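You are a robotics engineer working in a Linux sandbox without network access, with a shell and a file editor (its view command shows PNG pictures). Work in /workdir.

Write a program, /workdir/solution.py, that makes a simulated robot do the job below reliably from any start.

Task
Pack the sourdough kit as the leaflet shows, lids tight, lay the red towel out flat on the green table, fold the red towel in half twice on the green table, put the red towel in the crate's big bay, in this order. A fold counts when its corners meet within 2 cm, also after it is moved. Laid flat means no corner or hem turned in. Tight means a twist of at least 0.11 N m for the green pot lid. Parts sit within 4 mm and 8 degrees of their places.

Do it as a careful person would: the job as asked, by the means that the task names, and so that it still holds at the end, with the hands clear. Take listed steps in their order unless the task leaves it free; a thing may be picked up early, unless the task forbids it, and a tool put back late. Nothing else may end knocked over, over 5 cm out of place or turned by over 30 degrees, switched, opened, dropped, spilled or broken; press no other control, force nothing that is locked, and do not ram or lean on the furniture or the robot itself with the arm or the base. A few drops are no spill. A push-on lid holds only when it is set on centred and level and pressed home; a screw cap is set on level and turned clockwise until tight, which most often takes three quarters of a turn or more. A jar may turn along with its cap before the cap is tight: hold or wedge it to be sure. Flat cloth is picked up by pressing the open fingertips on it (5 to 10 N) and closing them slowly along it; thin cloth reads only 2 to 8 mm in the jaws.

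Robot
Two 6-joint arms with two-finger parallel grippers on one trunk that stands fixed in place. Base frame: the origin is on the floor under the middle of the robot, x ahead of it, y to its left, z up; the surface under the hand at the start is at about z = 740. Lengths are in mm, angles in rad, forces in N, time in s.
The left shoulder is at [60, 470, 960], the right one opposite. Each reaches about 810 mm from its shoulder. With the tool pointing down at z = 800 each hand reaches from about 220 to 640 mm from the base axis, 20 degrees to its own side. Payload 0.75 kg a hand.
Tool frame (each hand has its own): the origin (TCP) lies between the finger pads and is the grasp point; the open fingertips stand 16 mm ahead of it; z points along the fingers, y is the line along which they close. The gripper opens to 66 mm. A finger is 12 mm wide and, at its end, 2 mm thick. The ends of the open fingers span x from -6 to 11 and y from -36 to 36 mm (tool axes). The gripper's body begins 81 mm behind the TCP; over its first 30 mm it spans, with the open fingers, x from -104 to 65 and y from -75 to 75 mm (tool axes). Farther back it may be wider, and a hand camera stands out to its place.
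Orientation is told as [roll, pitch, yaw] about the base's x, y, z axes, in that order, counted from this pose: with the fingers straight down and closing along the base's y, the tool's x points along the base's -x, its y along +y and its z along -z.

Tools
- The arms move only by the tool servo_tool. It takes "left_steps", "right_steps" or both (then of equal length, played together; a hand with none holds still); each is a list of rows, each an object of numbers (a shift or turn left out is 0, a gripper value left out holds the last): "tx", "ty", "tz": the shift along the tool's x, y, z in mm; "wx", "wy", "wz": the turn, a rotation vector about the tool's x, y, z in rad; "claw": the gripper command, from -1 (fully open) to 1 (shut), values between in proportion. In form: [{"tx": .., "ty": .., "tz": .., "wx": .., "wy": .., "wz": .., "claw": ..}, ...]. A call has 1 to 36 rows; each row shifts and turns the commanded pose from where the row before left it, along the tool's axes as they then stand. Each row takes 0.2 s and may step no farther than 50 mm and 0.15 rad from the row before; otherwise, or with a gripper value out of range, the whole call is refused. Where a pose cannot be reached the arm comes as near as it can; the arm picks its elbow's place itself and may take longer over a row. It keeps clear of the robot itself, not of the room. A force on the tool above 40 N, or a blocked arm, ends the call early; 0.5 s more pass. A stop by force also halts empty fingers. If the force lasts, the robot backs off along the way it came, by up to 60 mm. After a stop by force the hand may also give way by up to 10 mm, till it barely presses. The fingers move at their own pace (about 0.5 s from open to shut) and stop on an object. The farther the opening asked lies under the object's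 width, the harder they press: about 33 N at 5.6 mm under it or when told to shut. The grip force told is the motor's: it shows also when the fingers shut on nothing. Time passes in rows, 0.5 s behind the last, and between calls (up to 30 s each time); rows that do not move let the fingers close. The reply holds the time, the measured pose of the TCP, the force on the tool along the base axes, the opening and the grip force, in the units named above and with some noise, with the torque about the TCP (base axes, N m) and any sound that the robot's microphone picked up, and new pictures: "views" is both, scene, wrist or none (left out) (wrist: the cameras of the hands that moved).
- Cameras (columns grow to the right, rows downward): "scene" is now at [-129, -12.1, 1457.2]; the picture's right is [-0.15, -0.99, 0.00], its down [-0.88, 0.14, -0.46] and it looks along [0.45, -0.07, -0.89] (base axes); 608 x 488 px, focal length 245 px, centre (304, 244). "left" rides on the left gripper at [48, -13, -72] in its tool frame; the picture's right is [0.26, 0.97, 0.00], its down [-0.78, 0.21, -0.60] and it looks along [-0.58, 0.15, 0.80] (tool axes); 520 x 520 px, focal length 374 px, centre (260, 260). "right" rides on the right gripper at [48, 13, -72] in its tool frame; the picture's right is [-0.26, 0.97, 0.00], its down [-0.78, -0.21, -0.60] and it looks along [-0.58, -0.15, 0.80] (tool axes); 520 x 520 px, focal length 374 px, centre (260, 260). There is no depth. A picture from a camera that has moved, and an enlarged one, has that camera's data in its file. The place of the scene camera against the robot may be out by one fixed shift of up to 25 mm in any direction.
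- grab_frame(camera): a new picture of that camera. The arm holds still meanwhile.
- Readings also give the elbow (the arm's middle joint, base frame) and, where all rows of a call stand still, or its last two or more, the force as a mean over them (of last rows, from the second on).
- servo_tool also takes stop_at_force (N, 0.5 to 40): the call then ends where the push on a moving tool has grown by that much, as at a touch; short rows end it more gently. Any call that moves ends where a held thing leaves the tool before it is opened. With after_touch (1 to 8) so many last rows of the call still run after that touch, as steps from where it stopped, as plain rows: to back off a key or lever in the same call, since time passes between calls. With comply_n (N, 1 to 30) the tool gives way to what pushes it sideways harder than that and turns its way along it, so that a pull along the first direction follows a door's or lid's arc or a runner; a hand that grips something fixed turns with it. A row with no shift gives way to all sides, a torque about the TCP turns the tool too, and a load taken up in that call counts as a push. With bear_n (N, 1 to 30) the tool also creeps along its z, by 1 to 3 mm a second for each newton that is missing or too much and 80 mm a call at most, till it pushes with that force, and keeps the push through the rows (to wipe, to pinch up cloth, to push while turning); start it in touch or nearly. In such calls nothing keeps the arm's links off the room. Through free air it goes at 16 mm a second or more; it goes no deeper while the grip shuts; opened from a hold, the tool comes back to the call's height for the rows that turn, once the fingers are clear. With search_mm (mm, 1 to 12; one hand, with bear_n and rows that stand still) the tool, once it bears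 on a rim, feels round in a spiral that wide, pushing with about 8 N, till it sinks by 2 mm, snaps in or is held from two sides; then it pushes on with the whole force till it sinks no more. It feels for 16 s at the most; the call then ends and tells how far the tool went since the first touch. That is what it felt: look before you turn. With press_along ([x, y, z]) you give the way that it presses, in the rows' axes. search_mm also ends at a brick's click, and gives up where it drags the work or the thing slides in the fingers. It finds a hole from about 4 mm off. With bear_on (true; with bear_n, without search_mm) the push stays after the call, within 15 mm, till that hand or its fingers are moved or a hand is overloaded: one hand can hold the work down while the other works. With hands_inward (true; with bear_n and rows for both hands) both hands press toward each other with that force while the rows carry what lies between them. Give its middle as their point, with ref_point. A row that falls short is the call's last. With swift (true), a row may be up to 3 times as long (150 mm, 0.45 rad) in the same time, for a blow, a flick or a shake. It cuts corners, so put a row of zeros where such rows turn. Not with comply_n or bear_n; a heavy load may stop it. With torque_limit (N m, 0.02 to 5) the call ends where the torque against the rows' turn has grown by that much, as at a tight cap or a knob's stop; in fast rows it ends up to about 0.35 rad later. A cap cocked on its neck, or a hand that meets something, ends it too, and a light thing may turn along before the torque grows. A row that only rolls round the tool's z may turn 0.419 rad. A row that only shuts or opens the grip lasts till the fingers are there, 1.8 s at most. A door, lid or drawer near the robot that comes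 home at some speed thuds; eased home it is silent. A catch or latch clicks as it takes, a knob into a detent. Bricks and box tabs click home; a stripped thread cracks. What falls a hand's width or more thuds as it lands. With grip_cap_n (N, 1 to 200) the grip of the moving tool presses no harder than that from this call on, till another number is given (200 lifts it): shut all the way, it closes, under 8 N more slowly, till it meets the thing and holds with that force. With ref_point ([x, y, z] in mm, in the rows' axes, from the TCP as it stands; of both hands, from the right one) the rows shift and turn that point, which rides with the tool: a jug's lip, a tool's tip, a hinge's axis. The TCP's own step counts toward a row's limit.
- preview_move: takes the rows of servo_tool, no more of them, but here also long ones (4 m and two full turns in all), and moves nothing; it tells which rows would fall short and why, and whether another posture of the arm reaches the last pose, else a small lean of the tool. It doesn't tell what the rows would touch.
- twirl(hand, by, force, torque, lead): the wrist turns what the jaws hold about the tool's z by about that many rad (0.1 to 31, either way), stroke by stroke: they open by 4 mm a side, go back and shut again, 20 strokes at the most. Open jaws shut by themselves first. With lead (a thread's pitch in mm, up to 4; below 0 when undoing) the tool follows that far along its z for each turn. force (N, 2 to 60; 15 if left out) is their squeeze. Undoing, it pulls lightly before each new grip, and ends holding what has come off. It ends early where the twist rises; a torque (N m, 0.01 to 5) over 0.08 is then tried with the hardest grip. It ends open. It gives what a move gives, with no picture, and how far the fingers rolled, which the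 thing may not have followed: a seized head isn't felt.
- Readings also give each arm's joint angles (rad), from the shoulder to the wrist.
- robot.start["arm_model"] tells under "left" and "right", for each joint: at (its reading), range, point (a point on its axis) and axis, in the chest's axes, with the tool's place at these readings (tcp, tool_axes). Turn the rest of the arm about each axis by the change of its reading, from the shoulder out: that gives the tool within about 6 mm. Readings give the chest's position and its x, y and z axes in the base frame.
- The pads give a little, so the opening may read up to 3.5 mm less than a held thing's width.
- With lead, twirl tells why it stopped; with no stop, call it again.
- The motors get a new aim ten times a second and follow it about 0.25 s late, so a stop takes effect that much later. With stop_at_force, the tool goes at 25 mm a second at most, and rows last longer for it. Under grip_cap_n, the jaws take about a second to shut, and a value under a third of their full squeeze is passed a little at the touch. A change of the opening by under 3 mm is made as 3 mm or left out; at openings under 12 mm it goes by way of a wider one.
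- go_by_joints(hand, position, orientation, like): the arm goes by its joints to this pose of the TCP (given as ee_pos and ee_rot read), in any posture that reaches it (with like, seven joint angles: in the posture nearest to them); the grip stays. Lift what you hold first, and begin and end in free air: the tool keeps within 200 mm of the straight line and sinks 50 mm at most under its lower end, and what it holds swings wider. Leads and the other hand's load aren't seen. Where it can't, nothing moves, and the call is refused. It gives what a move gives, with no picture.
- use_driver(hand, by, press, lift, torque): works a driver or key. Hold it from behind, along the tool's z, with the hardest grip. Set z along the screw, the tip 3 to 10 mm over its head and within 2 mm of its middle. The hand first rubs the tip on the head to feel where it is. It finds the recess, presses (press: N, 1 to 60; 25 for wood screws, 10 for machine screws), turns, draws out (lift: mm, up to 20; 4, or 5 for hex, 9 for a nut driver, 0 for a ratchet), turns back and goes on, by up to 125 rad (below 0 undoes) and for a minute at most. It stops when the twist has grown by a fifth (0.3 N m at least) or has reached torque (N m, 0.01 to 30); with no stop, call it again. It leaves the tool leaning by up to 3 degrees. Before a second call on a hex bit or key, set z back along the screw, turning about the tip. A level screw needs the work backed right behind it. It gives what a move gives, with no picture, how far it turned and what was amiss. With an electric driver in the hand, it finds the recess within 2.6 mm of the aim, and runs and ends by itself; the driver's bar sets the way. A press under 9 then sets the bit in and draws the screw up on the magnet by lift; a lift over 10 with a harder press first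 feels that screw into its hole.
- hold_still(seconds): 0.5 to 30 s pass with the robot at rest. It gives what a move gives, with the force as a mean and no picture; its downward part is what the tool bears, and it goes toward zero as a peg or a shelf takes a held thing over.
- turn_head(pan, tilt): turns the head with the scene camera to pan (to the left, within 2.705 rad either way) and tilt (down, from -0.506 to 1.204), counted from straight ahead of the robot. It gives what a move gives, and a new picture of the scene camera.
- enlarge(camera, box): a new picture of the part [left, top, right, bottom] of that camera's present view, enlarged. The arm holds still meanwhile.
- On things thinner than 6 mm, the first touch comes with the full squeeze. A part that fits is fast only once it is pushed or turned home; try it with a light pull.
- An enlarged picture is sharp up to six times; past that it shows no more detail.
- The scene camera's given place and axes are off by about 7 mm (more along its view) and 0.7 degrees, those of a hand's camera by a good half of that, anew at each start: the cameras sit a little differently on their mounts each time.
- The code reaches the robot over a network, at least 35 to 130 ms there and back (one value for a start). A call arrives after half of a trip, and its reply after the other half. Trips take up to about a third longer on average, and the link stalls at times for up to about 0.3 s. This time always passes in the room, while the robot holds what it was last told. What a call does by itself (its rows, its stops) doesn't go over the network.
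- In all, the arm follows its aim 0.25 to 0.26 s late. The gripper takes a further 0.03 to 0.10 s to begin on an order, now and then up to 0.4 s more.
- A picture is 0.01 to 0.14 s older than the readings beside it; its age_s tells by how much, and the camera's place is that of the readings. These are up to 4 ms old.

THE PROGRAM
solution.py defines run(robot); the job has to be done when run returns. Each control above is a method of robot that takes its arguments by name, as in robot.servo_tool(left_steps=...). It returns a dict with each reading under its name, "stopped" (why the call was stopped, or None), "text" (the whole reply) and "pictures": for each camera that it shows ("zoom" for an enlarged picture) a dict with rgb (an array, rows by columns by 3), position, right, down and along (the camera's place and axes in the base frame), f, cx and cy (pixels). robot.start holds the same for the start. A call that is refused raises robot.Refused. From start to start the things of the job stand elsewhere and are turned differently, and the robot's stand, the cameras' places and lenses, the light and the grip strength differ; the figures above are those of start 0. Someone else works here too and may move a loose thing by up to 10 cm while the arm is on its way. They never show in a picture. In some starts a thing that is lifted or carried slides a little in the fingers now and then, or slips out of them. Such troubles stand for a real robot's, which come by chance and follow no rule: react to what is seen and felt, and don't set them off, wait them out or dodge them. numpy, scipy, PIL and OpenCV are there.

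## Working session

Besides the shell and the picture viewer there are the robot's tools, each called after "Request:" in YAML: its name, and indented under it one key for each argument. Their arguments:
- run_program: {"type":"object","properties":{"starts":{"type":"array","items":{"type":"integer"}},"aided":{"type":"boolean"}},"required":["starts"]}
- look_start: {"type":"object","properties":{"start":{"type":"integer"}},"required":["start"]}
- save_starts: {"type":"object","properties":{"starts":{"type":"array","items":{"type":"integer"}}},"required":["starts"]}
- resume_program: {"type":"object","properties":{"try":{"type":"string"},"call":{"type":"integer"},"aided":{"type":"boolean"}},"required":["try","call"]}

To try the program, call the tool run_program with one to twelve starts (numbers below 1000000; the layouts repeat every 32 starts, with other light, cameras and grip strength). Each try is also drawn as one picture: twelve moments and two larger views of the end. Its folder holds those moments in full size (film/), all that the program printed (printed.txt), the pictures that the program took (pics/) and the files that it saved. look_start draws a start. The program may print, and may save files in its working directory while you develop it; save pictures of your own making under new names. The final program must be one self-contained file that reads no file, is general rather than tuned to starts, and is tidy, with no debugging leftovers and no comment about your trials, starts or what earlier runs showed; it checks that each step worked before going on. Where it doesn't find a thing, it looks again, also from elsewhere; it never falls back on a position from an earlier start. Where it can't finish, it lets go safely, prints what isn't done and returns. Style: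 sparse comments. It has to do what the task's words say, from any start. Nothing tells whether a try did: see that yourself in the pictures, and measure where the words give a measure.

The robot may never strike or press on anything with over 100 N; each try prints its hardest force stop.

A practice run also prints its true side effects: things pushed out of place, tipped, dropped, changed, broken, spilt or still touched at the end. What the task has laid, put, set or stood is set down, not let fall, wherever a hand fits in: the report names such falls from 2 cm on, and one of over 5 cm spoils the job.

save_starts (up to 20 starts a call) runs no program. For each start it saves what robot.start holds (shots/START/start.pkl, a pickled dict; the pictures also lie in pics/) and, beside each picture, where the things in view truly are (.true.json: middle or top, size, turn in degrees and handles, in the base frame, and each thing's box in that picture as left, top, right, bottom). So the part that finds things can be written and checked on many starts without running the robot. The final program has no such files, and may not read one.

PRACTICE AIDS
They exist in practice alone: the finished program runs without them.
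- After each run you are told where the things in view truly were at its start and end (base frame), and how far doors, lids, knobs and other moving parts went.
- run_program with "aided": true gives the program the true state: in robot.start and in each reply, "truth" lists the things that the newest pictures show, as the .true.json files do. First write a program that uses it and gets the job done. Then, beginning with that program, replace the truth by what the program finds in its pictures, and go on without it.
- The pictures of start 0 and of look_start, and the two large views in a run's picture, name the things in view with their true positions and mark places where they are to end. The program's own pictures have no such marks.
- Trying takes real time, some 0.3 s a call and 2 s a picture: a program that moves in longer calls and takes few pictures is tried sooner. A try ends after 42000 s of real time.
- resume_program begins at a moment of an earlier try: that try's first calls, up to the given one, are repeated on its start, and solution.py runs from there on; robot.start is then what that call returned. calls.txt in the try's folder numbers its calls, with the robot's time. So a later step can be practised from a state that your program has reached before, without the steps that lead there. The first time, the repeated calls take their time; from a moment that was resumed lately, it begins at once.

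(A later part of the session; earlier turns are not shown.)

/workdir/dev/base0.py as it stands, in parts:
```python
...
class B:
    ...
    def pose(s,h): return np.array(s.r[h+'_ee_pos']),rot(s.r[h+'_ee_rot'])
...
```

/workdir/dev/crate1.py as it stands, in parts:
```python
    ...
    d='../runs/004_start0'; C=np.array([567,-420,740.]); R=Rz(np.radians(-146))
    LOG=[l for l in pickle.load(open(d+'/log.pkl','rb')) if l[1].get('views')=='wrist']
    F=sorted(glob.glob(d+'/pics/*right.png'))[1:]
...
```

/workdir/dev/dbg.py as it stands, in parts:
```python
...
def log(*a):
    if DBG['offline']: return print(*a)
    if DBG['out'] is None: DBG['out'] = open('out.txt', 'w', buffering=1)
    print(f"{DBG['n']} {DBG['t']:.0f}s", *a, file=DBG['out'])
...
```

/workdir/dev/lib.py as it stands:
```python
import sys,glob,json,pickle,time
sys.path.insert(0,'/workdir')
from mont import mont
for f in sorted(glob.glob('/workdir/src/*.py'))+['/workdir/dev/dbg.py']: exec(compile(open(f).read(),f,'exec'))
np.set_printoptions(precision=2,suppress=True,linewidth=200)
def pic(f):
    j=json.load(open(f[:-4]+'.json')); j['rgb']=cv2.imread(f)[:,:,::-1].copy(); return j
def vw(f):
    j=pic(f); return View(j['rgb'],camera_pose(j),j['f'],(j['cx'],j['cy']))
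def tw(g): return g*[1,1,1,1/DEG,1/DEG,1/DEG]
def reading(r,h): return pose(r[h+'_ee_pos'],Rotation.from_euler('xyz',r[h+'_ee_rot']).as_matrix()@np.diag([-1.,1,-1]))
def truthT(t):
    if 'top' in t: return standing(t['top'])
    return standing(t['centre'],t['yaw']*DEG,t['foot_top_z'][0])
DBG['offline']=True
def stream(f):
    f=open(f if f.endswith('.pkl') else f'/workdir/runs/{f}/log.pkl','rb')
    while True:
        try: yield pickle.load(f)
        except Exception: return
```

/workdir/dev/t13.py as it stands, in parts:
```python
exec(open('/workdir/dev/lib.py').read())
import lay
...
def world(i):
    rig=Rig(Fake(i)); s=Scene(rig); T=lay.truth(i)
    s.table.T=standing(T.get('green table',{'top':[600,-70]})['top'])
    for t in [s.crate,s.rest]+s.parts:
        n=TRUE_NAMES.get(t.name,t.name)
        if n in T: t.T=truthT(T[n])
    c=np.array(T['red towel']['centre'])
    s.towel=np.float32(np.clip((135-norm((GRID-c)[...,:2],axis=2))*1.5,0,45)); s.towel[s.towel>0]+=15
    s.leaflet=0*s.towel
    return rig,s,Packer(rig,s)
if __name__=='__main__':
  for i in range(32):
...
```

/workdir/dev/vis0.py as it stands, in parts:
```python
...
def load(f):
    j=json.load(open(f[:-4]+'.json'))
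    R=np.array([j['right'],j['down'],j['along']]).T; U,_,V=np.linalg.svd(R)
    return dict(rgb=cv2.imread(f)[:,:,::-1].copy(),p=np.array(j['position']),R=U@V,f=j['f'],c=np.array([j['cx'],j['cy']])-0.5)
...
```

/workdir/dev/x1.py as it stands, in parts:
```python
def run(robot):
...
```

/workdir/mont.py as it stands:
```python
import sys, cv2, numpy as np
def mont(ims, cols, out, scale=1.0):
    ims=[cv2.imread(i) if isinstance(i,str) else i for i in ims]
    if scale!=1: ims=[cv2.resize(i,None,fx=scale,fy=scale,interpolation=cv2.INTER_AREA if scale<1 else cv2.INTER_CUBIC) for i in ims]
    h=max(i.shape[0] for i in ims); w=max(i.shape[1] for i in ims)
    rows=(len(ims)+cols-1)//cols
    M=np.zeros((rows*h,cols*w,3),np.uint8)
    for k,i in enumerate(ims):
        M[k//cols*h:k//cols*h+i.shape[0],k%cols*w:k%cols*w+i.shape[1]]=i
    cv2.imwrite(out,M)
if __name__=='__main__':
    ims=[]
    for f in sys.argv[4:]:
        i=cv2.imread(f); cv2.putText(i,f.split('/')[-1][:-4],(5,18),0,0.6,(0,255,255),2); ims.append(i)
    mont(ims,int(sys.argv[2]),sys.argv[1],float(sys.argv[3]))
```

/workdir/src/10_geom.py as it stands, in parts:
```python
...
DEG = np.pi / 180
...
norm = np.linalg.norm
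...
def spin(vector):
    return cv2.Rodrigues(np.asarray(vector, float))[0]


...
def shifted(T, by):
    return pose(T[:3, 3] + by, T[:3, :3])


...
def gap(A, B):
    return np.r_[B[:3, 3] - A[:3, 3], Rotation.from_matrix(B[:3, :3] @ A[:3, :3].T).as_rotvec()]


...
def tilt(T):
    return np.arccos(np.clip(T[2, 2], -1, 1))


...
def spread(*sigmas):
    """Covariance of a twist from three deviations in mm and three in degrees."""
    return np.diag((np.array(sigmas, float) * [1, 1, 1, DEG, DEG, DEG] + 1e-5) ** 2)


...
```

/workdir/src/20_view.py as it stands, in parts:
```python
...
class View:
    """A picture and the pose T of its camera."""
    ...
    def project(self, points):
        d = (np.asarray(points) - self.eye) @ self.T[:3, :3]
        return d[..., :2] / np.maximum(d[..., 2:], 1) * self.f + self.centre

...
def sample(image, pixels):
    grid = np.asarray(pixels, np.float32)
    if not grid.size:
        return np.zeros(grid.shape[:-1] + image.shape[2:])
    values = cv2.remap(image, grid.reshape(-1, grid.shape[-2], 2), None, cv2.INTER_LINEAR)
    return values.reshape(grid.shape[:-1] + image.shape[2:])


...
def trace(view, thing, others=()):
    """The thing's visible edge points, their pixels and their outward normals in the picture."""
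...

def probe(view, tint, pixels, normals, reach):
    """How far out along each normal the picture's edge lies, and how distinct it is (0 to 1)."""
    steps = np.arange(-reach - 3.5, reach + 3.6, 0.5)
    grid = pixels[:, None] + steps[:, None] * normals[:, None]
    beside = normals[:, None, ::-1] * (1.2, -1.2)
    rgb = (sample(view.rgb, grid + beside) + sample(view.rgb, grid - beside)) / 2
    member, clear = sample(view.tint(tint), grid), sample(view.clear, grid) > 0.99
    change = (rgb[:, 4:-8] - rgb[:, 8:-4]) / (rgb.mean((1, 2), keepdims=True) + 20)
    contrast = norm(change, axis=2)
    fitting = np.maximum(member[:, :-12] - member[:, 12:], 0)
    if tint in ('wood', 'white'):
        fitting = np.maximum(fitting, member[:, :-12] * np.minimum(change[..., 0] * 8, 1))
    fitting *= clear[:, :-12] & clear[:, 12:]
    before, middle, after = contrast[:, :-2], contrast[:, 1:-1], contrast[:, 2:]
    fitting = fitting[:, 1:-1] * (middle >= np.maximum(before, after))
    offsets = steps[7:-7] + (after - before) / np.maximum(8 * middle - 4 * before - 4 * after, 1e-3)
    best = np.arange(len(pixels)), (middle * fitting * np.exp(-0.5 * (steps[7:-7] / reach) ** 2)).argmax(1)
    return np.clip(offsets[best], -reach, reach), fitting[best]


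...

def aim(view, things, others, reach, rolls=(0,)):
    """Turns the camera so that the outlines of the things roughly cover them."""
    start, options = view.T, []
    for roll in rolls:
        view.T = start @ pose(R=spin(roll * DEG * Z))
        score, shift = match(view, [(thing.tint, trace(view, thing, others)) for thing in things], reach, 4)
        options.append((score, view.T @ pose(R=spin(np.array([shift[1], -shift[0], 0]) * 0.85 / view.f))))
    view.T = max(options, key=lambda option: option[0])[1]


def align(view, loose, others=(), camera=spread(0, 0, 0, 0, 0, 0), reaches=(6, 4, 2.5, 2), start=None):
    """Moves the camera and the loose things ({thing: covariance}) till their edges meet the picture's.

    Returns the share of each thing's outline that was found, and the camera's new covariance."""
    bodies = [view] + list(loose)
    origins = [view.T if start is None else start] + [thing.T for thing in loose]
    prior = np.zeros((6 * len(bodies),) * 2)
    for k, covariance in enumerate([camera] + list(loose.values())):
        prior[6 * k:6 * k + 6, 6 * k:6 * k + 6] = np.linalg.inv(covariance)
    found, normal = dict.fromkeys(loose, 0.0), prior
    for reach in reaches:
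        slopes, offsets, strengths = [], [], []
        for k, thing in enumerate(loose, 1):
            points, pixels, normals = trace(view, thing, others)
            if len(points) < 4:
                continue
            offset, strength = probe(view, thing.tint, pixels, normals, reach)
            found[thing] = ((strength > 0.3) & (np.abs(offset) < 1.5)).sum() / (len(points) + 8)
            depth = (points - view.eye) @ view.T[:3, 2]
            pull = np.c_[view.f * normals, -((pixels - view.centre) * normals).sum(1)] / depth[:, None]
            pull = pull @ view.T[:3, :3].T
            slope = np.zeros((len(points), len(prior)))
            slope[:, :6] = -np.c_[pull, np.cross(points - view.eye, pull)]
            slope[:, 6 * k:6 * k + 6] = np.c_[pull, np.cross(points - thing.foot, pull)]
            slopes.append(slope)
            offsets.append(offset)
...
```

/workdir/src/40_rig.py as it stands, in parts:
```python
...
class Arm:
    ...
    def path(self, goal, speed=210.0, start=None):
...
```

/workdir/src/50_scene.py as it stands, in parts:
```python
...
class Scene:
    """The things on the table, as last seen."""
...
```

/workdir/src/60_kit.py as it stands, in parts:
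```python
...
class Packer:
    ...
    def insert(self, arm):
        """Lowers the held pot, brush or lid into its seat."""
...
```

```bash
cd /workdir && for s in 12; do echo == $s; cut -c1-200 runs/013_start$s/out.txt | grep -v "lower\|find\|sight\|TRUE\|stops so far" | head -130; done
```

```text
== 12
10 6s gauge [ 4.7 -3.7 -0. ]
29 37s taking scraper [-0.3  0.3 -0. ]
31 39s took scraper 2.8
34 44s   blade 0.77 [ 0.9  0.1 -2.8 -0.1  2.   0.1]
38 52s handover [-0.2  0.5  0.9]
40 54s took scraper 2.8
43 57s   blade 0.78 [ 2.2 -0.1  0.1  0.  -0.1 -0. ]
47 66s   blade 0.76 [ 1.9  0.   0.5 -0.   0.3  0. ]
56 74s corner 0 -3.1
56 74s   SEAT scraper [-2.6 -4.1 16. ] tilt 8 yaw -129.0 z [756.0, 826.0] crate [555.0, -440.0] -128.0 F [-3.0, 2.2, 3.7]
61 78s slanted -0.4
61 78s   SEAT scraper [-3.6 -3.1  7. ] tilt 8 yaw -128.0 z [747.0, 818.0] crate [554.0, -441.0] -128.0 F [1.3, 4.9, 5.0]
62 79s   SEAT scraper [ 0.4 -1.1  2. ] tilt 1 yaw -128.0 z [747.0, 808.0] crate [554.0, -441.0] -128.0 F [-0.1, 0.1, 0.8]
64 82s   SEAT scraper [-0.6 -1.1  0. ] tilt 0 yaw -128.0 z [745.0, 805.0] crate [554.0, -441.0] -128.0 F [-0.3, 0.0, -4.8]
71 86s hop green pot [580.6 155.2 740. ] left lean 10 to [316.  24. 740.] cost 32
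79 100s taking green pot [-0.2 -0.4 -0.1]
81 102s took green pot 50.6
84 108s   hold green pot [-1.9 -0.6 -2.3  1.4 -0.6 -0.1]
89 113s put green pot [ 0.1 -2.   0.5]
91 116s hop green pot [316.1  21.8 740. ] right lean 0 to None cost 0
100 132s taking green pot [-1.4 -0.5 -3.1]
102 134s took green pot 50.9
105 140s   hold green pot [-2.  -0.6 -4.4  0.4 -3.   0. ]
115 149s inserted green pot 0 14.0
115 149s   SEAT green pot [ 1.3 -0.4 14.2] tilt 8 yaw -18.0 z [755.0, 826.0] crate [554.0, -441.0] -128.0 F [1.1, -0.6, 7.4]
117 151s   hold green pot [-3.2  3.7 -1.  -4.2 -3.6 -0.1]
129 160s inserted green pot 1 15.2
129 160s   SEAT green pot [-0.6 -0.3 16.2] tilt 8 yaw -17.0 z [756.0, 828.0] crate [554.0, -441.0] -128.0 F [1.4, -1.7, 7.3]
131 162s   hold green pot [-4.2  3.9 -1.5 -4.6 -4.2 -0.1]
142 171s inserted green pot 2 15.0
142 171s   SEAT green pot [-0.4 -0.2 16.2] tilt 9 yaw -18.0 z [755.0, 828.0] crate [554.0, -441.0] -128.0 F [2.1, 2.9, 9.8]
144 173s   hold green pot [-1.6  2.  -0.6 -2.6 -0.7 -0. ]
154 182s inserted green pot 3 14.0
154 182s   SEAT green pot [ 1.4 -0.3 15.2] tilt 11 yaw -19.0 z [753.0, 828.0] crate [554.0, -441.0] -128.0 F [4.5, -0.5, 9.8]
156 184s   hold green pot [-0.5  3.5  0.2 -3.9  1.4  0. ]
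166 192s inserted green pot 4 15.0
166 192s   SEAT green pot [-1.6 -0.3 16.2] tilt 12 yaw -18.0 z [754.0, 830.0] crate [554.0, -441.0] -128.0 F [-1.3, 0.1, 9.0]
168 193s   hold green pot [-0.6  3.5  0.2 -3.9  1.6  0. ]
179 202s inserted green pot 5 14.5
179 202s   SEAT green pot [-0.6 -0.3 16.2] tilt 14 yaw -19.0 z [753.0, 830.0] crate [554.0, -441.0] -128.0 F [-2.9, -1.0, 10.1]
181 204s   hold green pot [ 0.7  3.3  0.4 -3.7  3.7  0.1]
191 212s inserted green pot 6 15.2
191 212s   SEAT green pot [-1.6 -1.3 16.2] tilt 14 yaw -20.0 z [753.0, 831.0] crate [554.0, -441.0] -128.0 F [-1.0, -3.5, 9.9]
192 214s TROUBLE the green pot does not go into its seat
203 223s hop green lid [663.2 260.5 740. ] left lean 20 to [476.  88. 740.] cost 239
211 235s taking green lid [-1.1  1.  -1. ]
213 238s took green lid 52.5
216 242s   hold green lid [-0.2  0.1 -0.6 -1.1 -0.8  0.1]
220 246s put green lid [ 2.4 -2.3  0.9]
222 249s hop green lid [478.4  85.7 740. ] left lean 0 to [428. 120. 740.] cost 225
229 256s taking green lid [-0.3  0.5 -0.4]
231 258s took green lid 52.5
234 262s   hold green lid [-0.   0.  -0.4 -1.3 -2.1 -0. ]
239 266s put green lid [ 2.3 -1.6  0.4]
241 269s hop green lid [430.3 118.4 740. ] left lean 0 to [396. 136. 740.] cost 225
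249 276s taking green lid [-0.2  1.  -1.7]
251 278s took green lid 51.6
254 282s   hold green lid [-0.  -0.2 -0.1  0.8 -0.9  0. ]
257 285s put green lid [ 1.5 -2.6  4.4]
259 288s hop green lid [397.5 133.4 740. ] left lean 0 to [428. 120. 740.] cost 225
267 296s taking green lid [ 0.9 -0.  -0.8]
269 298s took green lid 52.7
272 301s   hold green lid [-0.4 -0.  -0.2  0.  -1.4  0. ]
277 306s put green lid [ 1.2 -0.9 -0.5]
279 308s hop green lid [429.2 119.1 740. ] left lean 0 to [396. 136. 740.] cost 225
286 315s taking green lid [ 1. -1.  0.]
288 317s took green lid 52.7
291 320s   hold green lid [-0.4 -0.   0.3  0.1 -1.4  0. ]
297 325s put green lid [ 2.3 -1.9 -0.5]
299 328s hop green lid [398.4 134.  740. ] left lean 0 to [428. 120. 740.] cost 225
306 334s taking green lid [-0.5  0.  -0.4]
308 336s took green lid 52.7
311 339s   hold green lid [-0.1 -0.1  0.6  1.1 -0.6  0. ]
316 343s put green lid [ 1.9 -1.3 -0.4]
318 346s hop green lid [429.9 118.7 740. ] left lean 0 to [476.  88. 740.] cost 225
325 352s taking green lid [ 1.2 -1.4  0.5]
327 355s took green lid 52.7
330 358s   hold green lid [-0.3  0.  -0.5 -0.  -1.2  0. ]
335 363s put green lid [ 1.3 -1.2 -0.2]
337 366s hop green lid [477.3  86.7 740. ] left lean 0 to [428. 120. 740.] cost 225
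345 373s taking green lid [ 0.4 -0.5 -0.5]
347 375s took green lid 52.7
350 378s   hold green lid [-0.4  0.1  0.1 -1.  -1.9 -0. ]
356 384s put green lid [ 2.2 -1.9  0.3]
358 387s hop green lid [430.2 118.1 740. ] left lean 0 to [476.  88. 740.] cost 225
366 394s taking green lid [ 0.9 -1.5 -0.1]
368 396s took green lid 52.7
371 399s   hold green lid [-0.1 -0.   0.2 -0.1 -1.1  0. ]
375 403s put green lid [ 1.6 -1.7 -0. ]
377 405s hop green lid [477.6  86.3 740. ] left lean 0 to [428. 120. 740.] cost 225
386 413s taking green lid [-1.6  1.  -2.7]
388 415s took green lid 52.5
391 419s   hold green lid [-0.3 -0.1  0.6  1.2 -0.8  0. ]
396 424s put green lid [ 1.4 -1.  -0.2]
398 426s hop green lid [429.4 119.  740. ] left lean 0 to [476.  88. 740.] cost 225
405 432s taking green lid [ 1.2 -0.8 -0.7]
407 435s took green lid 52.7
410 438s   hold green lid [-0.1  0.  -0.1 -0.2 -1.1  0. ]
415 442s put green lid [ 1.2 -1.  -0.4]
417 445s hop green lid [477.2  87.  740. ] left lean 0 to [428. 120. 740.] cost 225
425 452s taking green lid [ 0.4 -0.3 -1.4]
427 454s took green lid 52.7
430 458s   hold green lid [ 0.1 -0.1  0.5  0.  -1.1  0. ]
435 462s put green lid [ 1.4 -1.4 -0.3]
437 465s hop green lid [429.4 118.6 740. ] left lean 0 to [476.  88. 740.] cost 225
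445 472s taking green lid [ 1.1 -0.2 -0.7]
447 474s took green lid 52.7
450 478s   hold green lid [-0.1 -0.   0.3 -0.4 -1.3 -0. ]
455 482s put green lid [ 2.7 -3.  -0.6]
457 484s hop green lid [478.7  85.  740. ] left lean 0 to [428. 120. 740.] cost 225
464 490s taking green lid [ 0.2  0.  -0.5]
466 492s took green lid 52.7
469 496s   hold green lid [-0.3 -0.   0.3 -0.2 -1.5 -0. ]
474 500s put green lid [ 2.1 -0.6 -0.1]
476 503s hop green lid [430.1 119.4 740. ] left lean 0 to [476.  88. 740.] cost 225
484 510s taking green lid [ 0.4 -1.  -1.5]
486 512s took green lid 52.8
489 515s   hold green lid [ 0.1  0.   0.3 -0.1 -1.   0. ]
494 519s put green lid [ 2.1 -1.6 -0.2]
496 522s hop green lid [478.1  86.4 740. ] left lean 0 to [428. 120. 740.] cost 225
504 529s taking green lid [-0.9  1.  -1.8]
506 531s took green lid 52.7
509 535s   hold green lid [ 0.1 -0.1  0.8  0.5 -1.   0. ]
515 540s put green lid [ 1.7 -1.7 -0.3]
517 542s hop green lid [429.7 118.3 740. ] left lean 0 to [476.  88. 740.] cost 225
524 548s taking green lid [-1.1  0.4 -0. ]
526 550s took green lid 52.7
529 554s   hold green lid [ 0.   0.  -0.2  0.8 -0.7  0. ]
534 559s put green lid [ 2.  -1.3 -0.5]
536 562s hop green lid [478.   86.7 740. ] left lean 0 to [428. 120. 740.] cost 225
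```

```bash
cd /workdir && awk '$1>=91 && $1<=120' runs/013_start12/out.txt | cut -c1-200; awk '$1>=116 && $1<=170' runs/013_start0/out.txt | cut -c1-160 | grep lower; python3 mont.py v/a.png 3 1 runs/013_start12/d0105_right.jpg runs/013_start12/d0117_right.jpg runs/013_start0/d0126_right.jpg; python3 -c "
import pickle
s=pickle.load(open('shots/0/start.pkl','rb'))
print(s['arm_model']['right'])"
```

```text
91 116s   TRUE green pot [311.0, 25.0, 771.0] tilt 0 yaw 22.0 est-true [0.4 0.7 0.3] tilt 0.3 yaw -30.3 {}
91 116s hop green pot [316.1  21.8 740. ] right lean 0 to None cost 0
95 127s   sight right [-1.7  0.1  0.6  0.1 -0.   0. ] chi 3.0 held 0.00 {'scraper rest': 0.3, 'green pot': 0.5, 'yellow pot': 0.5, 'blue pot': 0.6, 'green lid': 0.7, 'purple lid': 0.7, 'blue lid': 0.9
95 127s   TRUE green pot [311.0, 25.0, 771.0] tilt 0 yaw 22.0 est-true [ 0.7 -0.1 -0.2] tilt 0.0 yaw -0.0 {}
97 130s      lower [-1.6  0.5  9.7] 0.0
98 130s      lower [-1.2  0.9  6.4] 1.7
99 131s      lower [-0.8  0.3  1.3] 1.3
100 132s      lower [-1.4 -0.5 -3.1] 0.0
100 132s taking green pot [-1.4 -0.5 -3.1]
102 134s took green pot 50.9
102 134s   TRUE green pot [311.0, 25.0, 771.0] tilt 0 yaw 22.0 est-true [ 0.7 -0.1 -0.2] tilt 0.0 yaw -0.0 {}
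105 140s   hold green pot [-2.  -0.6 -4.4  0.4 -3.   0. ]
105 140s   sight right [ 0.   0.  -0.2 -0.  -0.  -0. ] chi 0.2 held 0.22 {'crate': 0.9, 'scraper': 0.6, 'purple pot': 0.4}
105 140s   TRUE green pot [475.0, -283.0, 819.0] tilt 0 yaw -16.0 est-true [ 1.9 -1.5 -0.6] tilt 0.1 yaw -37.7 {}
105 140s   TRUE crate [554.0, -441.0, 758.0] tilt 0 yaw -128.0 est-true [ 0.4 -2.1  0. ] tilt 0.0 yaw -127.8 {}
107 142s      lower [ 0.  -1.7 30.5] 0.0
108 143s      lower [ 0.1 -0.9 27.3] 0.0
109 144s      lower [-0.4  1.6 24.6] 0.3
110 145s      lower [-2.   0.8 22.2] 0.0
111 146s      lower [-1.9 -0.5 20.8] 0.0
112 146s      lower [-1.6 -0.7 20.2] 2.4
113 147s      lower [ 1.9  0.4 18.2] 3.1
114 148s      lower [ 3.7  1.  17.2] 4.6
115 149s      lower [ 4.3  1.3 16.5] 6.2
115 149s inserted green pot 0 14.0
115 149s   SEAT green pot [ 1.3 -0.4 14.2] tilt 8 yaw -18.0 z [755.0, 826.0] crate [554.0, -441.0] -128.0 F [1.1, -0.6, 7.4]
117 151s   hold green pot [-3.2  3.7 -1.  -4.2 -3.6 -0.1]
117 151s   sight right [-0.  -0.2 -0.2 -0.   0.  -0. ] chi 0.8 held 0.20 {'crate': 0.7, 'scraper': 0.6, 'purple pot': 0.4}
117 151s   TRUE green pot [470.0, -282.0, 816.0] tilt 9 yaw -18.0 est-true [ 3.1 -0.5 -0.7] tilt 0.2 yaw -38.0 {}
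117 151s   TRUE crate [554.0, -441.0, 758.0] tilt 0 yaw -128.0 est-true [ 0.4 -1.8  0. ] tilt 0.0 yaw -127.8 {}
119 152s      lower [ 0.5  0.6 32.9] 0.0
120 153s      lower [ 2.4  1.4 32.1] 2.2
118 159s      lower [-0.1 -1.4  7.8] 0.4
119 160s      lower [0.3 0.9 3.7] 1.2
120 160s      lower [1.2 2.4 2.5] 4.0
121 161s      lower [-0.7 -0.9 -6.3] 0.0
128 172s      lower [ 0.1 -0.1 30.2] 1.5
129 173s      lower [ 0.  -0.5 26.4] 0.5
130 174s      lower [ 0.8 -0.3 23.9] 0.9
131 175s      lower [ 1.1  0.  21.5] 1.4
132 176s      lower [ 2.2  0.1 21. ] 1.9
133 176s      lower [ 1.6  1.5 19.6] 3.2
134 177s      lower [ 2.4  2.1 19.4] 5.5
135 178s      lower [ 2.5  2.4 19.3] 7.6
139 183s      lower [ 0.5 -0.9 32.4] 0.0
140 183s      lower [-1.1 -0.7 28.8] 0.0
141 184s      lower [-2.  -1.2 24.8] 0.0
142 185s      lower [-1.5 -1.5 23.9] 0.3
143 186s      lower [-0.  -0.2 23.1] 0.6
144 187s      lower [ 0.3  0.3 20.5] 0.9
145 188s      lower [ 0.2  0.2 18.5] 1.8
146 188s      lower [ 0.3  0.2 18.3] 4.3
147 189s      lower [ 0.5  0.2 18.1] 6.5
151 193s      lower [ 2.5  2.4 34. ] 1.1
152 194s      lower [ 1.5 -0.2 30.7] 0.6
153 195s      lower [ 0.4 -0.8 28.4] 1.2
154 196s      lower [-0.6 -1.1 25.9] 1.6
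155 196s      lower [ 0.3 -0.8 24.4] 1.0
156 197s      lower [ 0.5 -0.7 21.2] 0.7
157 198s      lower [ 0.4 -0.9 19.2] 1.6
158 199s      lower [-1.4  0.2 15.5] 0.6
159 200s      lower [-1.6  0.4 11.9] 0.0
160 200s      lower [-2.4  0.1  7.9] 0.0
161 201s      lower [-0.7  0.4  4.6] 0.0
162 202s      lower [-0.2  0.1  1.8] 0.2
163 203s      lower [0.2 0.3 1.3] 1.9
164 204s      lower [0.2 0.2 1. ] 3.2
165 205s      lower [0.4 0.2 0.9] 4.2
166 205s      lower [0.6 0.2 0.8] 4.9
167 206s      lower [0.9 0.4 0.7] 5.4
168 207s      lower [1.2 0.5 0.7] 5.8
169 208s      lower [1.3 0.5 0.8] 6.2
{'at': [0.64333, 0.23859, 0.0, 1.41197, -0.00052, 1.51233, 0.64054], 'range': [[-3.05433, 3.05433], [-1.81514, 1.22173], [0.0, 0.0], [0.03491, 3.10669], [-3.05433, 3.05433], [-1.8326, 2.19911], [-3.05433, 3.05433]], 'point': [[60.0, -470.0, -48.0], [60.0, -470.0, 0.0], [60.0, -470.0, 0.0], [163.0, -392.8, 277.4], [322.5, -273.2, 261.5], [402.3, -213.4, 253.5], [400.5, -214.7, 148.8]], 'axis': [[0.0, 0.0, 1.0], [-0.5999, 0.8001, 0.0], [0.0, 0.0, 0.0], [-0.5999, 0.8001, 0.0], [0.7976, 0.598, -0.0797], [-0.5999, 0.8001, -0.0005], [-0.0168, -0.0132, -0.9998]], 'slides': [False, False, False, False, False, False, False], 'tcp': [399.0, -216.0, 53.8], 'tool_axes': [[-0.9999, -0.0019, 0.016], [-0.0021, 0.9999, -0.0132], [-0.016, -0.0132, -0.9998]]}
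```

View /workdir/v/a.png

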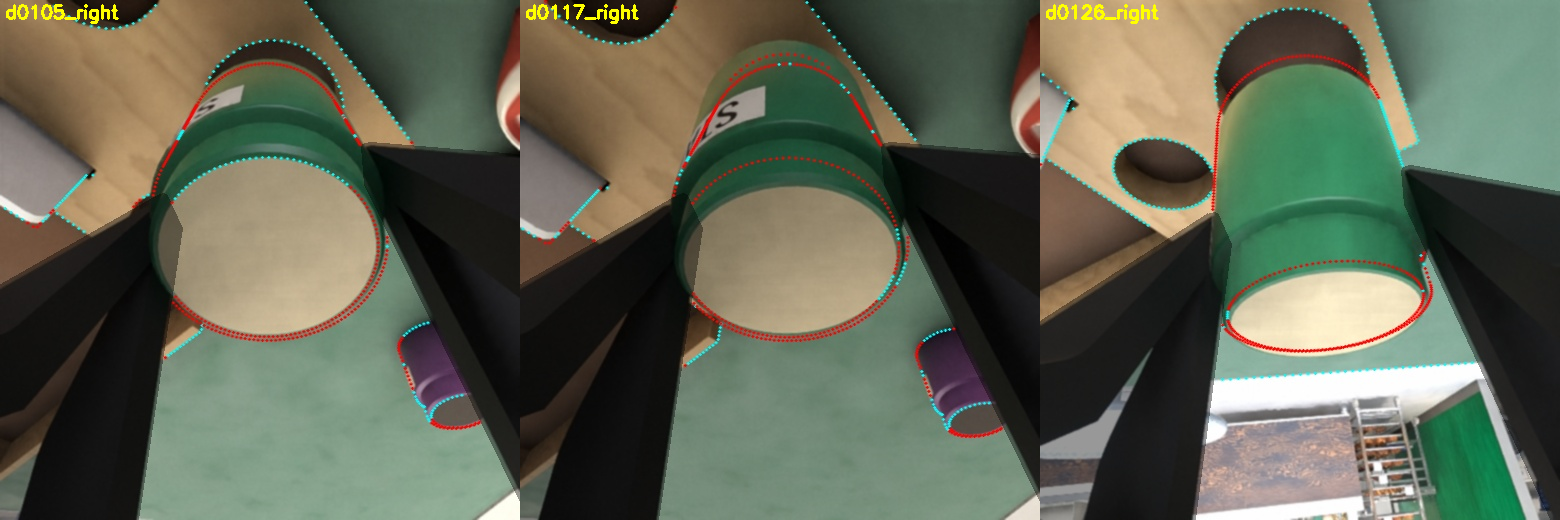

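```bash
cd /workdir && ls runs/013_start12 | head -20; ls runs/013_start12/pics | head; ls runs/013_start12/pics | wc -l; head -30 runs/013_start12/calls.txt | cut -c1-150; cat runs/013_start12/pics/$(ls runs/013_start12/pics | grep json | sed -n 3p); cp solution.py runs/013.py; df -h . | tail -1
```

```text
calls.txt
d0010_survey.jpg
d0012_left.jpg
d0013_right.jpg
d0015_left.jpg
d0016_right.jpg
d0018_left.jpg
d0019_right.jpg
d0021_left.jpg
d0022_right.jpg
d0025_left.jpg
d0034_blade.jpg
d0043_blade.jpg
d0046_right.jpg
d0047_blade.jpg
d0071_survey.jpg
d0074_left.jpg
d0084_left.jpg
d0095_right.jpg
d0105_right.jpg
000_left.json
000_left.png
000_right.json
000_right.png
000_scene.json
000_scene.png
002_scene.json
002_scene.png
004_scene.json
004_scene.png
242
1 3.8 s servo_tool
2 5.0 s turn_head
3 6.1 s hold_still
4 6.1 s grab_frame
5 6.2 s enlarge
6 6.3 s enlarge
7 6.4 s enlarge
8 6.5 s enlarge
9 6.5 s enlarge
10 6.6 s enlarge
11 12.2 s servo_tool
12 12.3 s grab_frame
13 13.3 s grab_frame
14 17.4 s servo_tool
15 17.5 s grab_frame
16 18.0 s grab_frame
17 21.9 s servo_tool
18 22.0 s grab_frame
19 22.3 s grab_frame
20 26.1 s servo_tool
21 26.2 s grab_frame
22 26.5 s grab_frame
23 27.7 s servo_tool
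24 33.1 s servo_tool
25 33.2 s grab_frame
26 34.5 s servo_tool
27 35.2 s servo_tool
28 36.0 s servo_tool
29 36.8 s servo_tool
30 37.7 s servo_tool
{"position": [-124.1, -0.3, 1460.6], "right": [-0.0035, -1.0, 0.0], "down": [-0.8679, 0.003, -0.4968], "along": [0.4968, -0.0017, -0.8679], "f": 303.8, "cx": 304.0, "cy": 244.0, "age_s": 0.036}/dev/vda        252G  1.8G   80G   3% /
```

```bash
cd /workdir && cat > dev/replay.py <<'E'
import sys,json,pickle,glob,cv2,numpy as np,os
def stream(f):
    f=open(f,'rb')
    while True:
        try: yield pickle.load(f)
        except Exception: return
class End(BaseException): pass
class Replay:
    class Refused(Exception): pass
    def __init__(s,d,start):
        s.d=d; s.log=stream(d+'/log.pkl'); s.n=0
        p=d+'/start.pkl'
        s.start=pickle.load(open(p if os.path.exists(p) else f'/workdir/shots/{start}/start.pkl','rb'))
    def __getattr__(s,name):
        def call(**k):
            try: nm,kk,r,_=next(s.log)
            except StopIteration: raise End
            s.n+=1
            if nm!=name: print('diverged at',s.n,nm,name); raise End
            r['pictures']={}
            for f in glob.glob(f'{s.d}/pics/{s.n:03d}_*.png'):
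                j=json.load(open(f[:-4]+'.json')); j['rgb']=cv2.imread(f)[:,:,::-1].copy()
                r['pictures'][f[:-4].split('_')[-1]]=j
            return r
        return call
def replay(run,start,hook,quiet=True,source=None):
    G={'__name__':'sol'}
    src=source or f'/workdir/runs/{run}.py'
    exec(compile(open(src).read(),src,'exec'),G)
    G['DBG']['offline']=True
    if quiet: G['log']=lambda *a:None
    hook(G)
    try: G['run'](Replay(f'/workdir/runs/{run}_start{start}',start))
    except End: pass
    return G
E
cat > dev/h1.py <<'E'
import sys; sys.path.insert(0,'/workdir/dev')
from replay import *
data=[]
for st in (0,2,6,12):
    def hook(G):
        old=G['Scene'].check_hold
        def ch(self,arm,view):
            p=arm.load; t=G['DBG']['truth'].get(G['TRUE_NAMES'][p.name])
            data.append(dict(st=st,n=G['DBG']['n'],side=arm.side,name=p.name,T=view.T.copy(),f=view.f,c=view.centre+.5,clear=np.uint8(view.clear),hold=arm.hold.copy(),tool=arm.tool,true=t,gauge=G['DBG']['gauge'],width=arm.width))
            return old(self,arm,view)
        G['Scene'].check_hold=ch
    replay('013',st,hook); print(st,len(data))
pickle.dump(data,open('/workdir/dev/holds.pkl','wb'))
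print([(d['st'],d['n'],d['name']) for d in data if 'green lid'!=d['name']])
E
time python3 dev/h1.py
```

```text
Traceback (most recent call last):
  File "/workdir/dev/h1.py", line 12, in <module>
    replay('013',st,hook); print(st,len(data))
    ~~~~~~^^^^^^^^^^^^^^^
  File "/workdir/dev/replay.py", line 33, in replay
    try: G['run'](Replay(f'/workdir/runs/{run}_start{start}',start))
         ~~~~~~~~^^^^^^^^^^^^^^^^^^^^^^^^^^^^^^^^^^^^^^^^^^^^^^^^^^^
  File "/workdir/runs/013.py", line 1394, in run
    s.calibrate()
    ~~~~~~~~~~~^^
  File "/workdir/runs/013.py", line 956, in calibrate
    self.sight(arm)
    ~~~~~~~~~~^^^^^
  File "/workdir/runs/013.py", line 887, in sight
    view = arm.picture()
  File "/workdir/runs/013.py", line 637, in picture
    shot = self.rig.call('grab_frame', camera=self.side)['pictures'][self.side]
           ~~~~~~~~~~~~~~~~~~~~~~~~~~~~~~~~~~~~~~~~~~~~~~~~~~~~~~~~~^^^^^^^^^^^
KeyError: 'left'

real	0m2.346s
user	0m2.342s
sys	0m0.223s
```

```bash
cd /workdir && ls runs/013_start0/pics | grep png | tr '\n' ' '; grep -c . runs/013_start0/calls.txt; grep "grab\|enlarge\|turn_head" runs/013_start0/calls.txt | wc -l
```

```text
000_left.png 000_right.png 000_scene.png 002_scene.png 004_scene.png 005_zoom.png 006_zoom.png 007_zoom.png 008_zoom.png 009_zoom.png 010_zoom.png 013_left.png 014_right.png 017_left.png 018_right.png 020_left.png 021_right.png 024_left.png 025_right.png 030_right.png 044_zoom.png 045_zoom.png 046_zoom.png 047_zoom.png 048_zoom.png 049_zoom.png 053_left.png 064_zoom.png 076_zoom.png 080_right.png 081_zoom.png 105_zoom.png 106_zoom.png 107_zoom.png 108_zoom.png 109_zoom.png 110_zoom.png 114_left.png 125_left.png 138_right.png 150_right.png 162_right.png 175_right.png 201_zoom.png 202_zoom.png 203_zoom.png 204_zoom.png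 205_zoom.png 206_zoom.png 209_left.png 219_left.png 232_right.png 243_right.png 263_zoom.png 264_zoom.png 265_zoom.png 266_zoom.png 267_zoom.png 268_zoom.png 273_left.png 283_left.png 298_right.png 304_zoom.png 305_zoom.png 306_zoom.png 307_zoom.png 308_zoom.png 309_zoom.png 315_right.png 327_right.png 337_right.png 348_right.png 370_zoom.png 371_zoom.png 372_zoom.png 373_zoom.png 374_zoom.png 375_zoom.png 335
75
```

```bash
cd /workdir && python3 - <<'E'
s=open('dev/replay.py').read()
s=s.replace("s.n=0\n","s.n=0; s.pics=[f for f in sorted(glob.glob(d+'/pics/*.png'),key=lambda f:int(os.path.basename(f).split('_')[0])) if '/000_' not in f]\n",1)
s=s.replace("for f in glob.glob(f'{s.d}/pics/{s.n:03d}_*.png'):","for f in [s.pics.pop(0)] if name in ('grab_frame','enlarge','turn_head') else []:")
s=s.replace("                r['pictures']","                s.last=f; r['pictures']")
open('dev/replay.py','w').write(s)
s=open('dev/h1.py').read()
s=s.replace("dict(st=st,","dict(file=self.rig.robot.last,st=st,")
open('dev/h1.py','w').write(s)
E
time python3 dev/h1.py
```

```text
0 9
2 31
6 34
12 70
[(0, 105, 'green pot'), (0, 126, 'green pot'), (0, 137, 'green pot'), (0, 149, 'green pot'), (0, 248, 'blue pot'), (0, 289, 'blue lid'), (0, 309, 'blue lid'), (2, 84, 'green pot'), (2, 104, 'green pot'), (2, 471, 'blue pot'), (2, 491, 'blue pot'), (2, 531, 'blue lid'), (2, 549, 'blue lid'), (6, 83, 'green pot'), (12, 84, 'green pot'), (12, 105, 'green pot'), (12, 117, 'green pot'), (12, 131, 'green pot'), (12, 144, 'green pot'), (12, 156, 'green pot'), (12, 168, 'green pot'), (12, 181, 'green pot'), (12, 727, 'blue pot'), (12, 764, 'blue lid'), (12, 785, 'blue lid')]
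real	2m5.393s
user	2m31.561s
sys	0m2.527s
```

```bash
cd /workdir && python3 - <<'E'
import pickle
from mont import mont
D=[d for d in pickle.load(open('dev/holds.pkl','rb')) if 'pot' in d['name']]
import sys,subprocess
fs=[d['file'] for d in D if (d['st'],d['n']) in ((0,105),(0,126),(0,248),(2,84),(2,491),(6,83),(12,181),(12,727))]
subprocess.run(['python3','mont.py','v/a.png','4','0.8']+fs)
E
```

```text
(no output)
```

View /workdir/v/a.png

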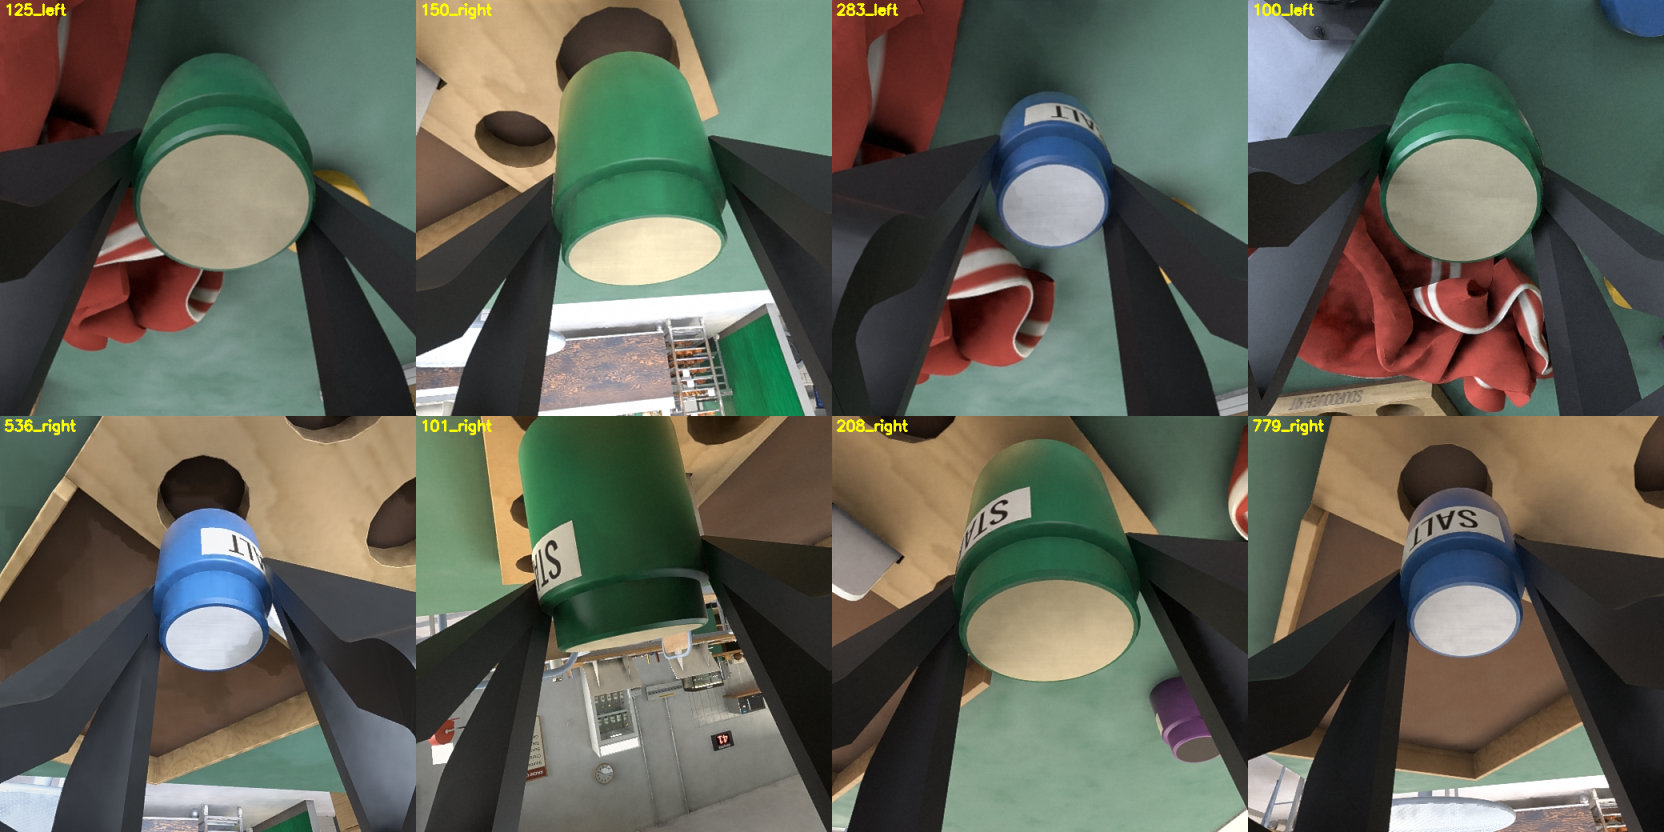

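```bash
cd /workdir && python3 - <<'E'
s=open('src/20_view.py').read()
s=s.replace("""def probe(view, tint, pixels, normals, reach):""","""def probe(view, tint, pixels, normals, reach, any_edge=False):""")
s=s.replace("""    fitting *= clear[:, :-12] & clear[:, 12:]
""","""    if any_edge:
        fitting = np.maximum(fitting, np.minimum(5 * contrast, 0.7))
    fitting *= clear[:, :-12] & clear[:, 12:]
""")
s=s.replace("""reaches=(6, 4, 2.5, 2), start=None):""","""reaches=(6, 4, 2.5, 2), start=None, any_edge=False):""")
s=s.replace("""probe(view, thing.tint, pixels, normals, reach)
""","""probe(view, thing.tint, pixels, normals, reach, any_edge)
""")
s=s.replace("""def aim(view,""","""def slide(view, thing, poses, shifts):
    \"\"\"Leaves the thing at the pose and shift whose outline lies best on the picture's edges.\"\"\"
    soft = cv2.GaussianBlur(np.log(view.rgb + 15), (0, 0), 2.5)
    slopes = [cv2.Sobel(soft, cv2.CV_32F, 1 - k, k) * view.clear[..., None] for k in (0, 1)]
    options = []
    for thing.T in poses:
        points, _, normals = (values[::3] for values in trace(view, thing))
        if len(points) > 8:
            pixels = view.project(points + shifts[:, None])
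            across = norm(sum(sample(slopes[k], pixels) * normals[:, k, None] for k in (0, 1)), axis=2)
            scores = np.tanh(across / 0.5).mean(1) - 0.003 * norm(shifts, axis=1)
            options.append((scores.max(), shifted(thing.T, shifts[scores.argmax()])))
    thing.T = max(options, key=lambda option: option[0], default=(0, thing.T))[1]


def aim(view,""")
open('src/20_view.py','w').write(s)
E
cat > dev/h2.py <<'E'
exec(open('/workdir/dev/lib.py').read())
D=pickle.load(open('dev/holds.pkl','rb'))
S=Scene(None); byname={p.name:p for p in S.parts}
PAD=np.array([2.6,0,11.7])
ims=[]; sel=[d for d in D if 'pot' in d['name']]+[d for d in D if 'lid' in d['name']][::5]
shifts=np.array([[x,0,z] for x in np.arange(-7,7.1,1) for z in np.arange(-7,9.1,1)])
for d in sel:
    v=View(pic(d['file'])['rgb'],d['T'],d['f'],d['c']); v.clear=np.float32(d['clear'])
    p=byname[d['name']]; t0=time.time()
    slide(v,p,[pose(PAD,spin(a*DEG*Y))@pose(-PAD)@d['hold'] for a in range(-18,19,3)],shifts)
    T0=p.T
    f=align(v,{p:spread(2,1,2,2,3,1)},reaches=(7,5,3,2,2),any_edge=True)[0][p]
    H=p.T; p.T=d['tool']@H; t=d['true']
    print(d['st'],d['n'],d['name'],'%.2f'%f,'err',p.middle-t['centre']-d['gauge'],'tilt %.1f'%(tilt(p.T)/DEG),t['tilt'],'moved',tw(gap(d['hold'],H)),'%.1fs'%(time.time()-t0))
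    p.T=H; I=np.uint8(v.rgb[...,::-1]).copy()
    P,u,n=trace(v,p); o,s=probe(v,p.tint,u,n,2,True)
    for a,oo,ss in zip(u,o,s): cv2.circle(I,tuple(int(x) for x in a*16),12,(255,255,0) if ss>.3 and abs(oo)<1.5 else (0,0,255),-1,cv2.LINE_AA,4)
    ims.append(I[20:400,80:460])
k=[0,1,4,6,8,9,12,17,18,19,21,24]
cv2.imwrite('v/a.png',np.vstack([np.hstack([ims[i] for i in k[j:j+4]]) for j in (0,4,8)]))
E
python3 dev/h2.py
```

```text
0 105 green pot 0.81 err [1.45 1.16 0.46] tilt 0.9 0 moved [ 1.52 -0.09 -0.23  0.56  0.86 -0.  ] 0.1s
0 126 green pot 0.85 err [ 1.73 -0.79  0.3 ] tilt 1.0 1 moved [-1.82  0.05 -0.43 -0.58  0.19  0.05] 0.1s
0 137 green pot 0.83 err [ 1.97 -0.86  0.16] tilt 0.7 1 moved [-1.89  0.02 -0.44 -0.65 -0.01  0.06] 0.1s
0 149 green pot 0.83 err [ 1.39 -0.3   0.02] tilt 0.6 0 moved [-1.9   0.04 -0.45 -0.66 -0.04  0.06] 0.1s
0 248 blue pot 0.63 err [ 1.68  0.61 -3.71] tilt 2.4 0 moved [-1.84 -0.2   2.41  1.16  1.64 -0.  ] 0.1s
2 84 green pot 0.83 err [ 1.72  0.36 -0.67] tilt 0.7 1 moved [-1.75 -0.27 -1.64  0.68  0.39 -0.  ] 0.1s
2 104 green pot 0.84 err [ 0.52 -1.04 -0.75] tilt 0.9 0 moved [ 2.05  0.18  0.7  -0.25  1.1   0.01] 0.1s
2 471 blue pot 0.87 err [ 2.14 -0.73 -2.6 ] tilt 1.1 1 moved [-1.1   0.23 -0.1   0.33  1.07 -0.  ] 0.1s
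2 491 blue pot 0.76 err [ 1.6  -0.84 -1.77] tilt 1.7 0 moved [-1.19  0.12  0.47 -0.12  1.79  0.01] 0.1s
6 83 green pot 0.61 err [ 2.69 -2.91 -2.21] tilt 6.5 1 moved [ 3.43  0.17  0.55  1.5   5.74 -0.43] 0.1s
12 84 green pot 0.74 err [ 1.02  1.56 -1.55] tilt 1.1 1 moved [-1.8  -0.43 -2.02  1.14 -0.5  -0.05] 0.1s
12 105 green pot 0.77 err [ 1.34 -1.61 -1.04] tilt 1.4 0 moved [ 1.17  0.54  0.49 -0.77  1.11  0.  ] 0.1s
12 117 green pot 0.81 err [ 1.38 -0.95 -0.61] tilt 9.8 9 moved [ 6.95  0.7  -0.41 -1.07  9.6  -0.04] 0.1s
12 131 green pot 0.85 err [ 1.6  -1.39 -1.32] tilt 10.5 10 moved [ 6.96  0.71 -0.02 -1.01  9.82 -0.04] 0.1s
12 144 green pot 0.85 err [ 1.3  -1.46 -0.68] tilt 11.8 11 moved [ 8.01  0.68 -0.46 -1.01 11.3  -0.06] 0.1s
12 156 green pot 0.80 err [ 0.93 -1.26 -0.75] tilt 12.7 13 moved [ 9.23  0.77 -1.29 -1.25 12.28 -0.07] 0.1s
12 168 green pot 0.82 err [ 1.57 -1.31 -1.07] tilt 14.0 13 moved [ 9.57  0.67 -0.61 -0.97 13.8  -0.07] 0.1s
12 181 green pot 0.83 err [ 1.38 -1.7  -0.78] tilt 15.4 14 moved [10.58  0.71 -1.03 -1.04 15.3  -0.07] 0.1s
12 727 blue pot 0.71 err [ 2.26 -1.56 -1.59] tilt 2.0 1 moved [-0.82  0.18  1.15 -0.65  1.79  0.03] 0.1s
0 190 green lid 0.86 err [-0.46  0.34  1.19] tilt 0.9 1 moved [-0.24  0.18 -1.06 -0.15 -0.09  0.02] 0.0s
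2 159 green lid 0.90 err [ 1.36  0.78 -0.01] tilt 1.4 1 moved [ 1.22 -0.06 -0.22  0.91  0.82  0.  ] 0.0s
2 254 green lid 0.91 err [1.01 0.81 0.08] tilt 0.7 0 moved [ 0.05  0.11 -0.44  0.44 -0.56 -0.01] 0.0s
2 351 green lid 0.92 err [ 1.07  0.48 -0.56] tilt 0.4 1 moved [ 0.62  0.13 -1.26  0.12  0.46 -0.  ] 0.0s
2 531 blue lid 0.93 err [ 0.41 -0.47 -0.28] tilt 1.5 1 moved [-1.34 -0.02 -0.87 -0.1  -0.72  0.02] 0.0s
12 234 green lid 0.88 err [ 1.24 -0.34 -0.68] tilt 2.4 0 moved [-0.01 -0.26 -0.08  2.25 -0.35 -0.04] 0.0s
12 330 green lid 0.88 err [ 1.63 -0.55 -0.57] tilt 2.2 0 moved [-0.33 -0.2  -0.25  2.32 -0.37 -0.05] 0.0s
12 430 green lid 0.90 err [ 1.68 -0.46 -0.58] tilt 2.5 0 moved [ 0.08 -0.24  0.7   2.22 -0.29  0.  ] 0.0s
12 529 green lid 0.92 err [ 0.8   0.14 -0.81] tilt 2.4 1 moved [ 0.01 -0.14  0.01  2.17 -0.38  0.01] 0.0s
12 627 green lid 0.91 err [ 1.17 -0.34 -0.75] tilt 2.1 0 moved [ 0.18 -0.19  0.5   1.89 -1.03 -0.03] 0.1s
12 785 blue lid 0.91 err [ 1.1  -2.11 -0.21] tilt 0.3 0 moved [-1.81  0.13 -1.27 -0.06 -0.19 -0.  ] 0.1s
```

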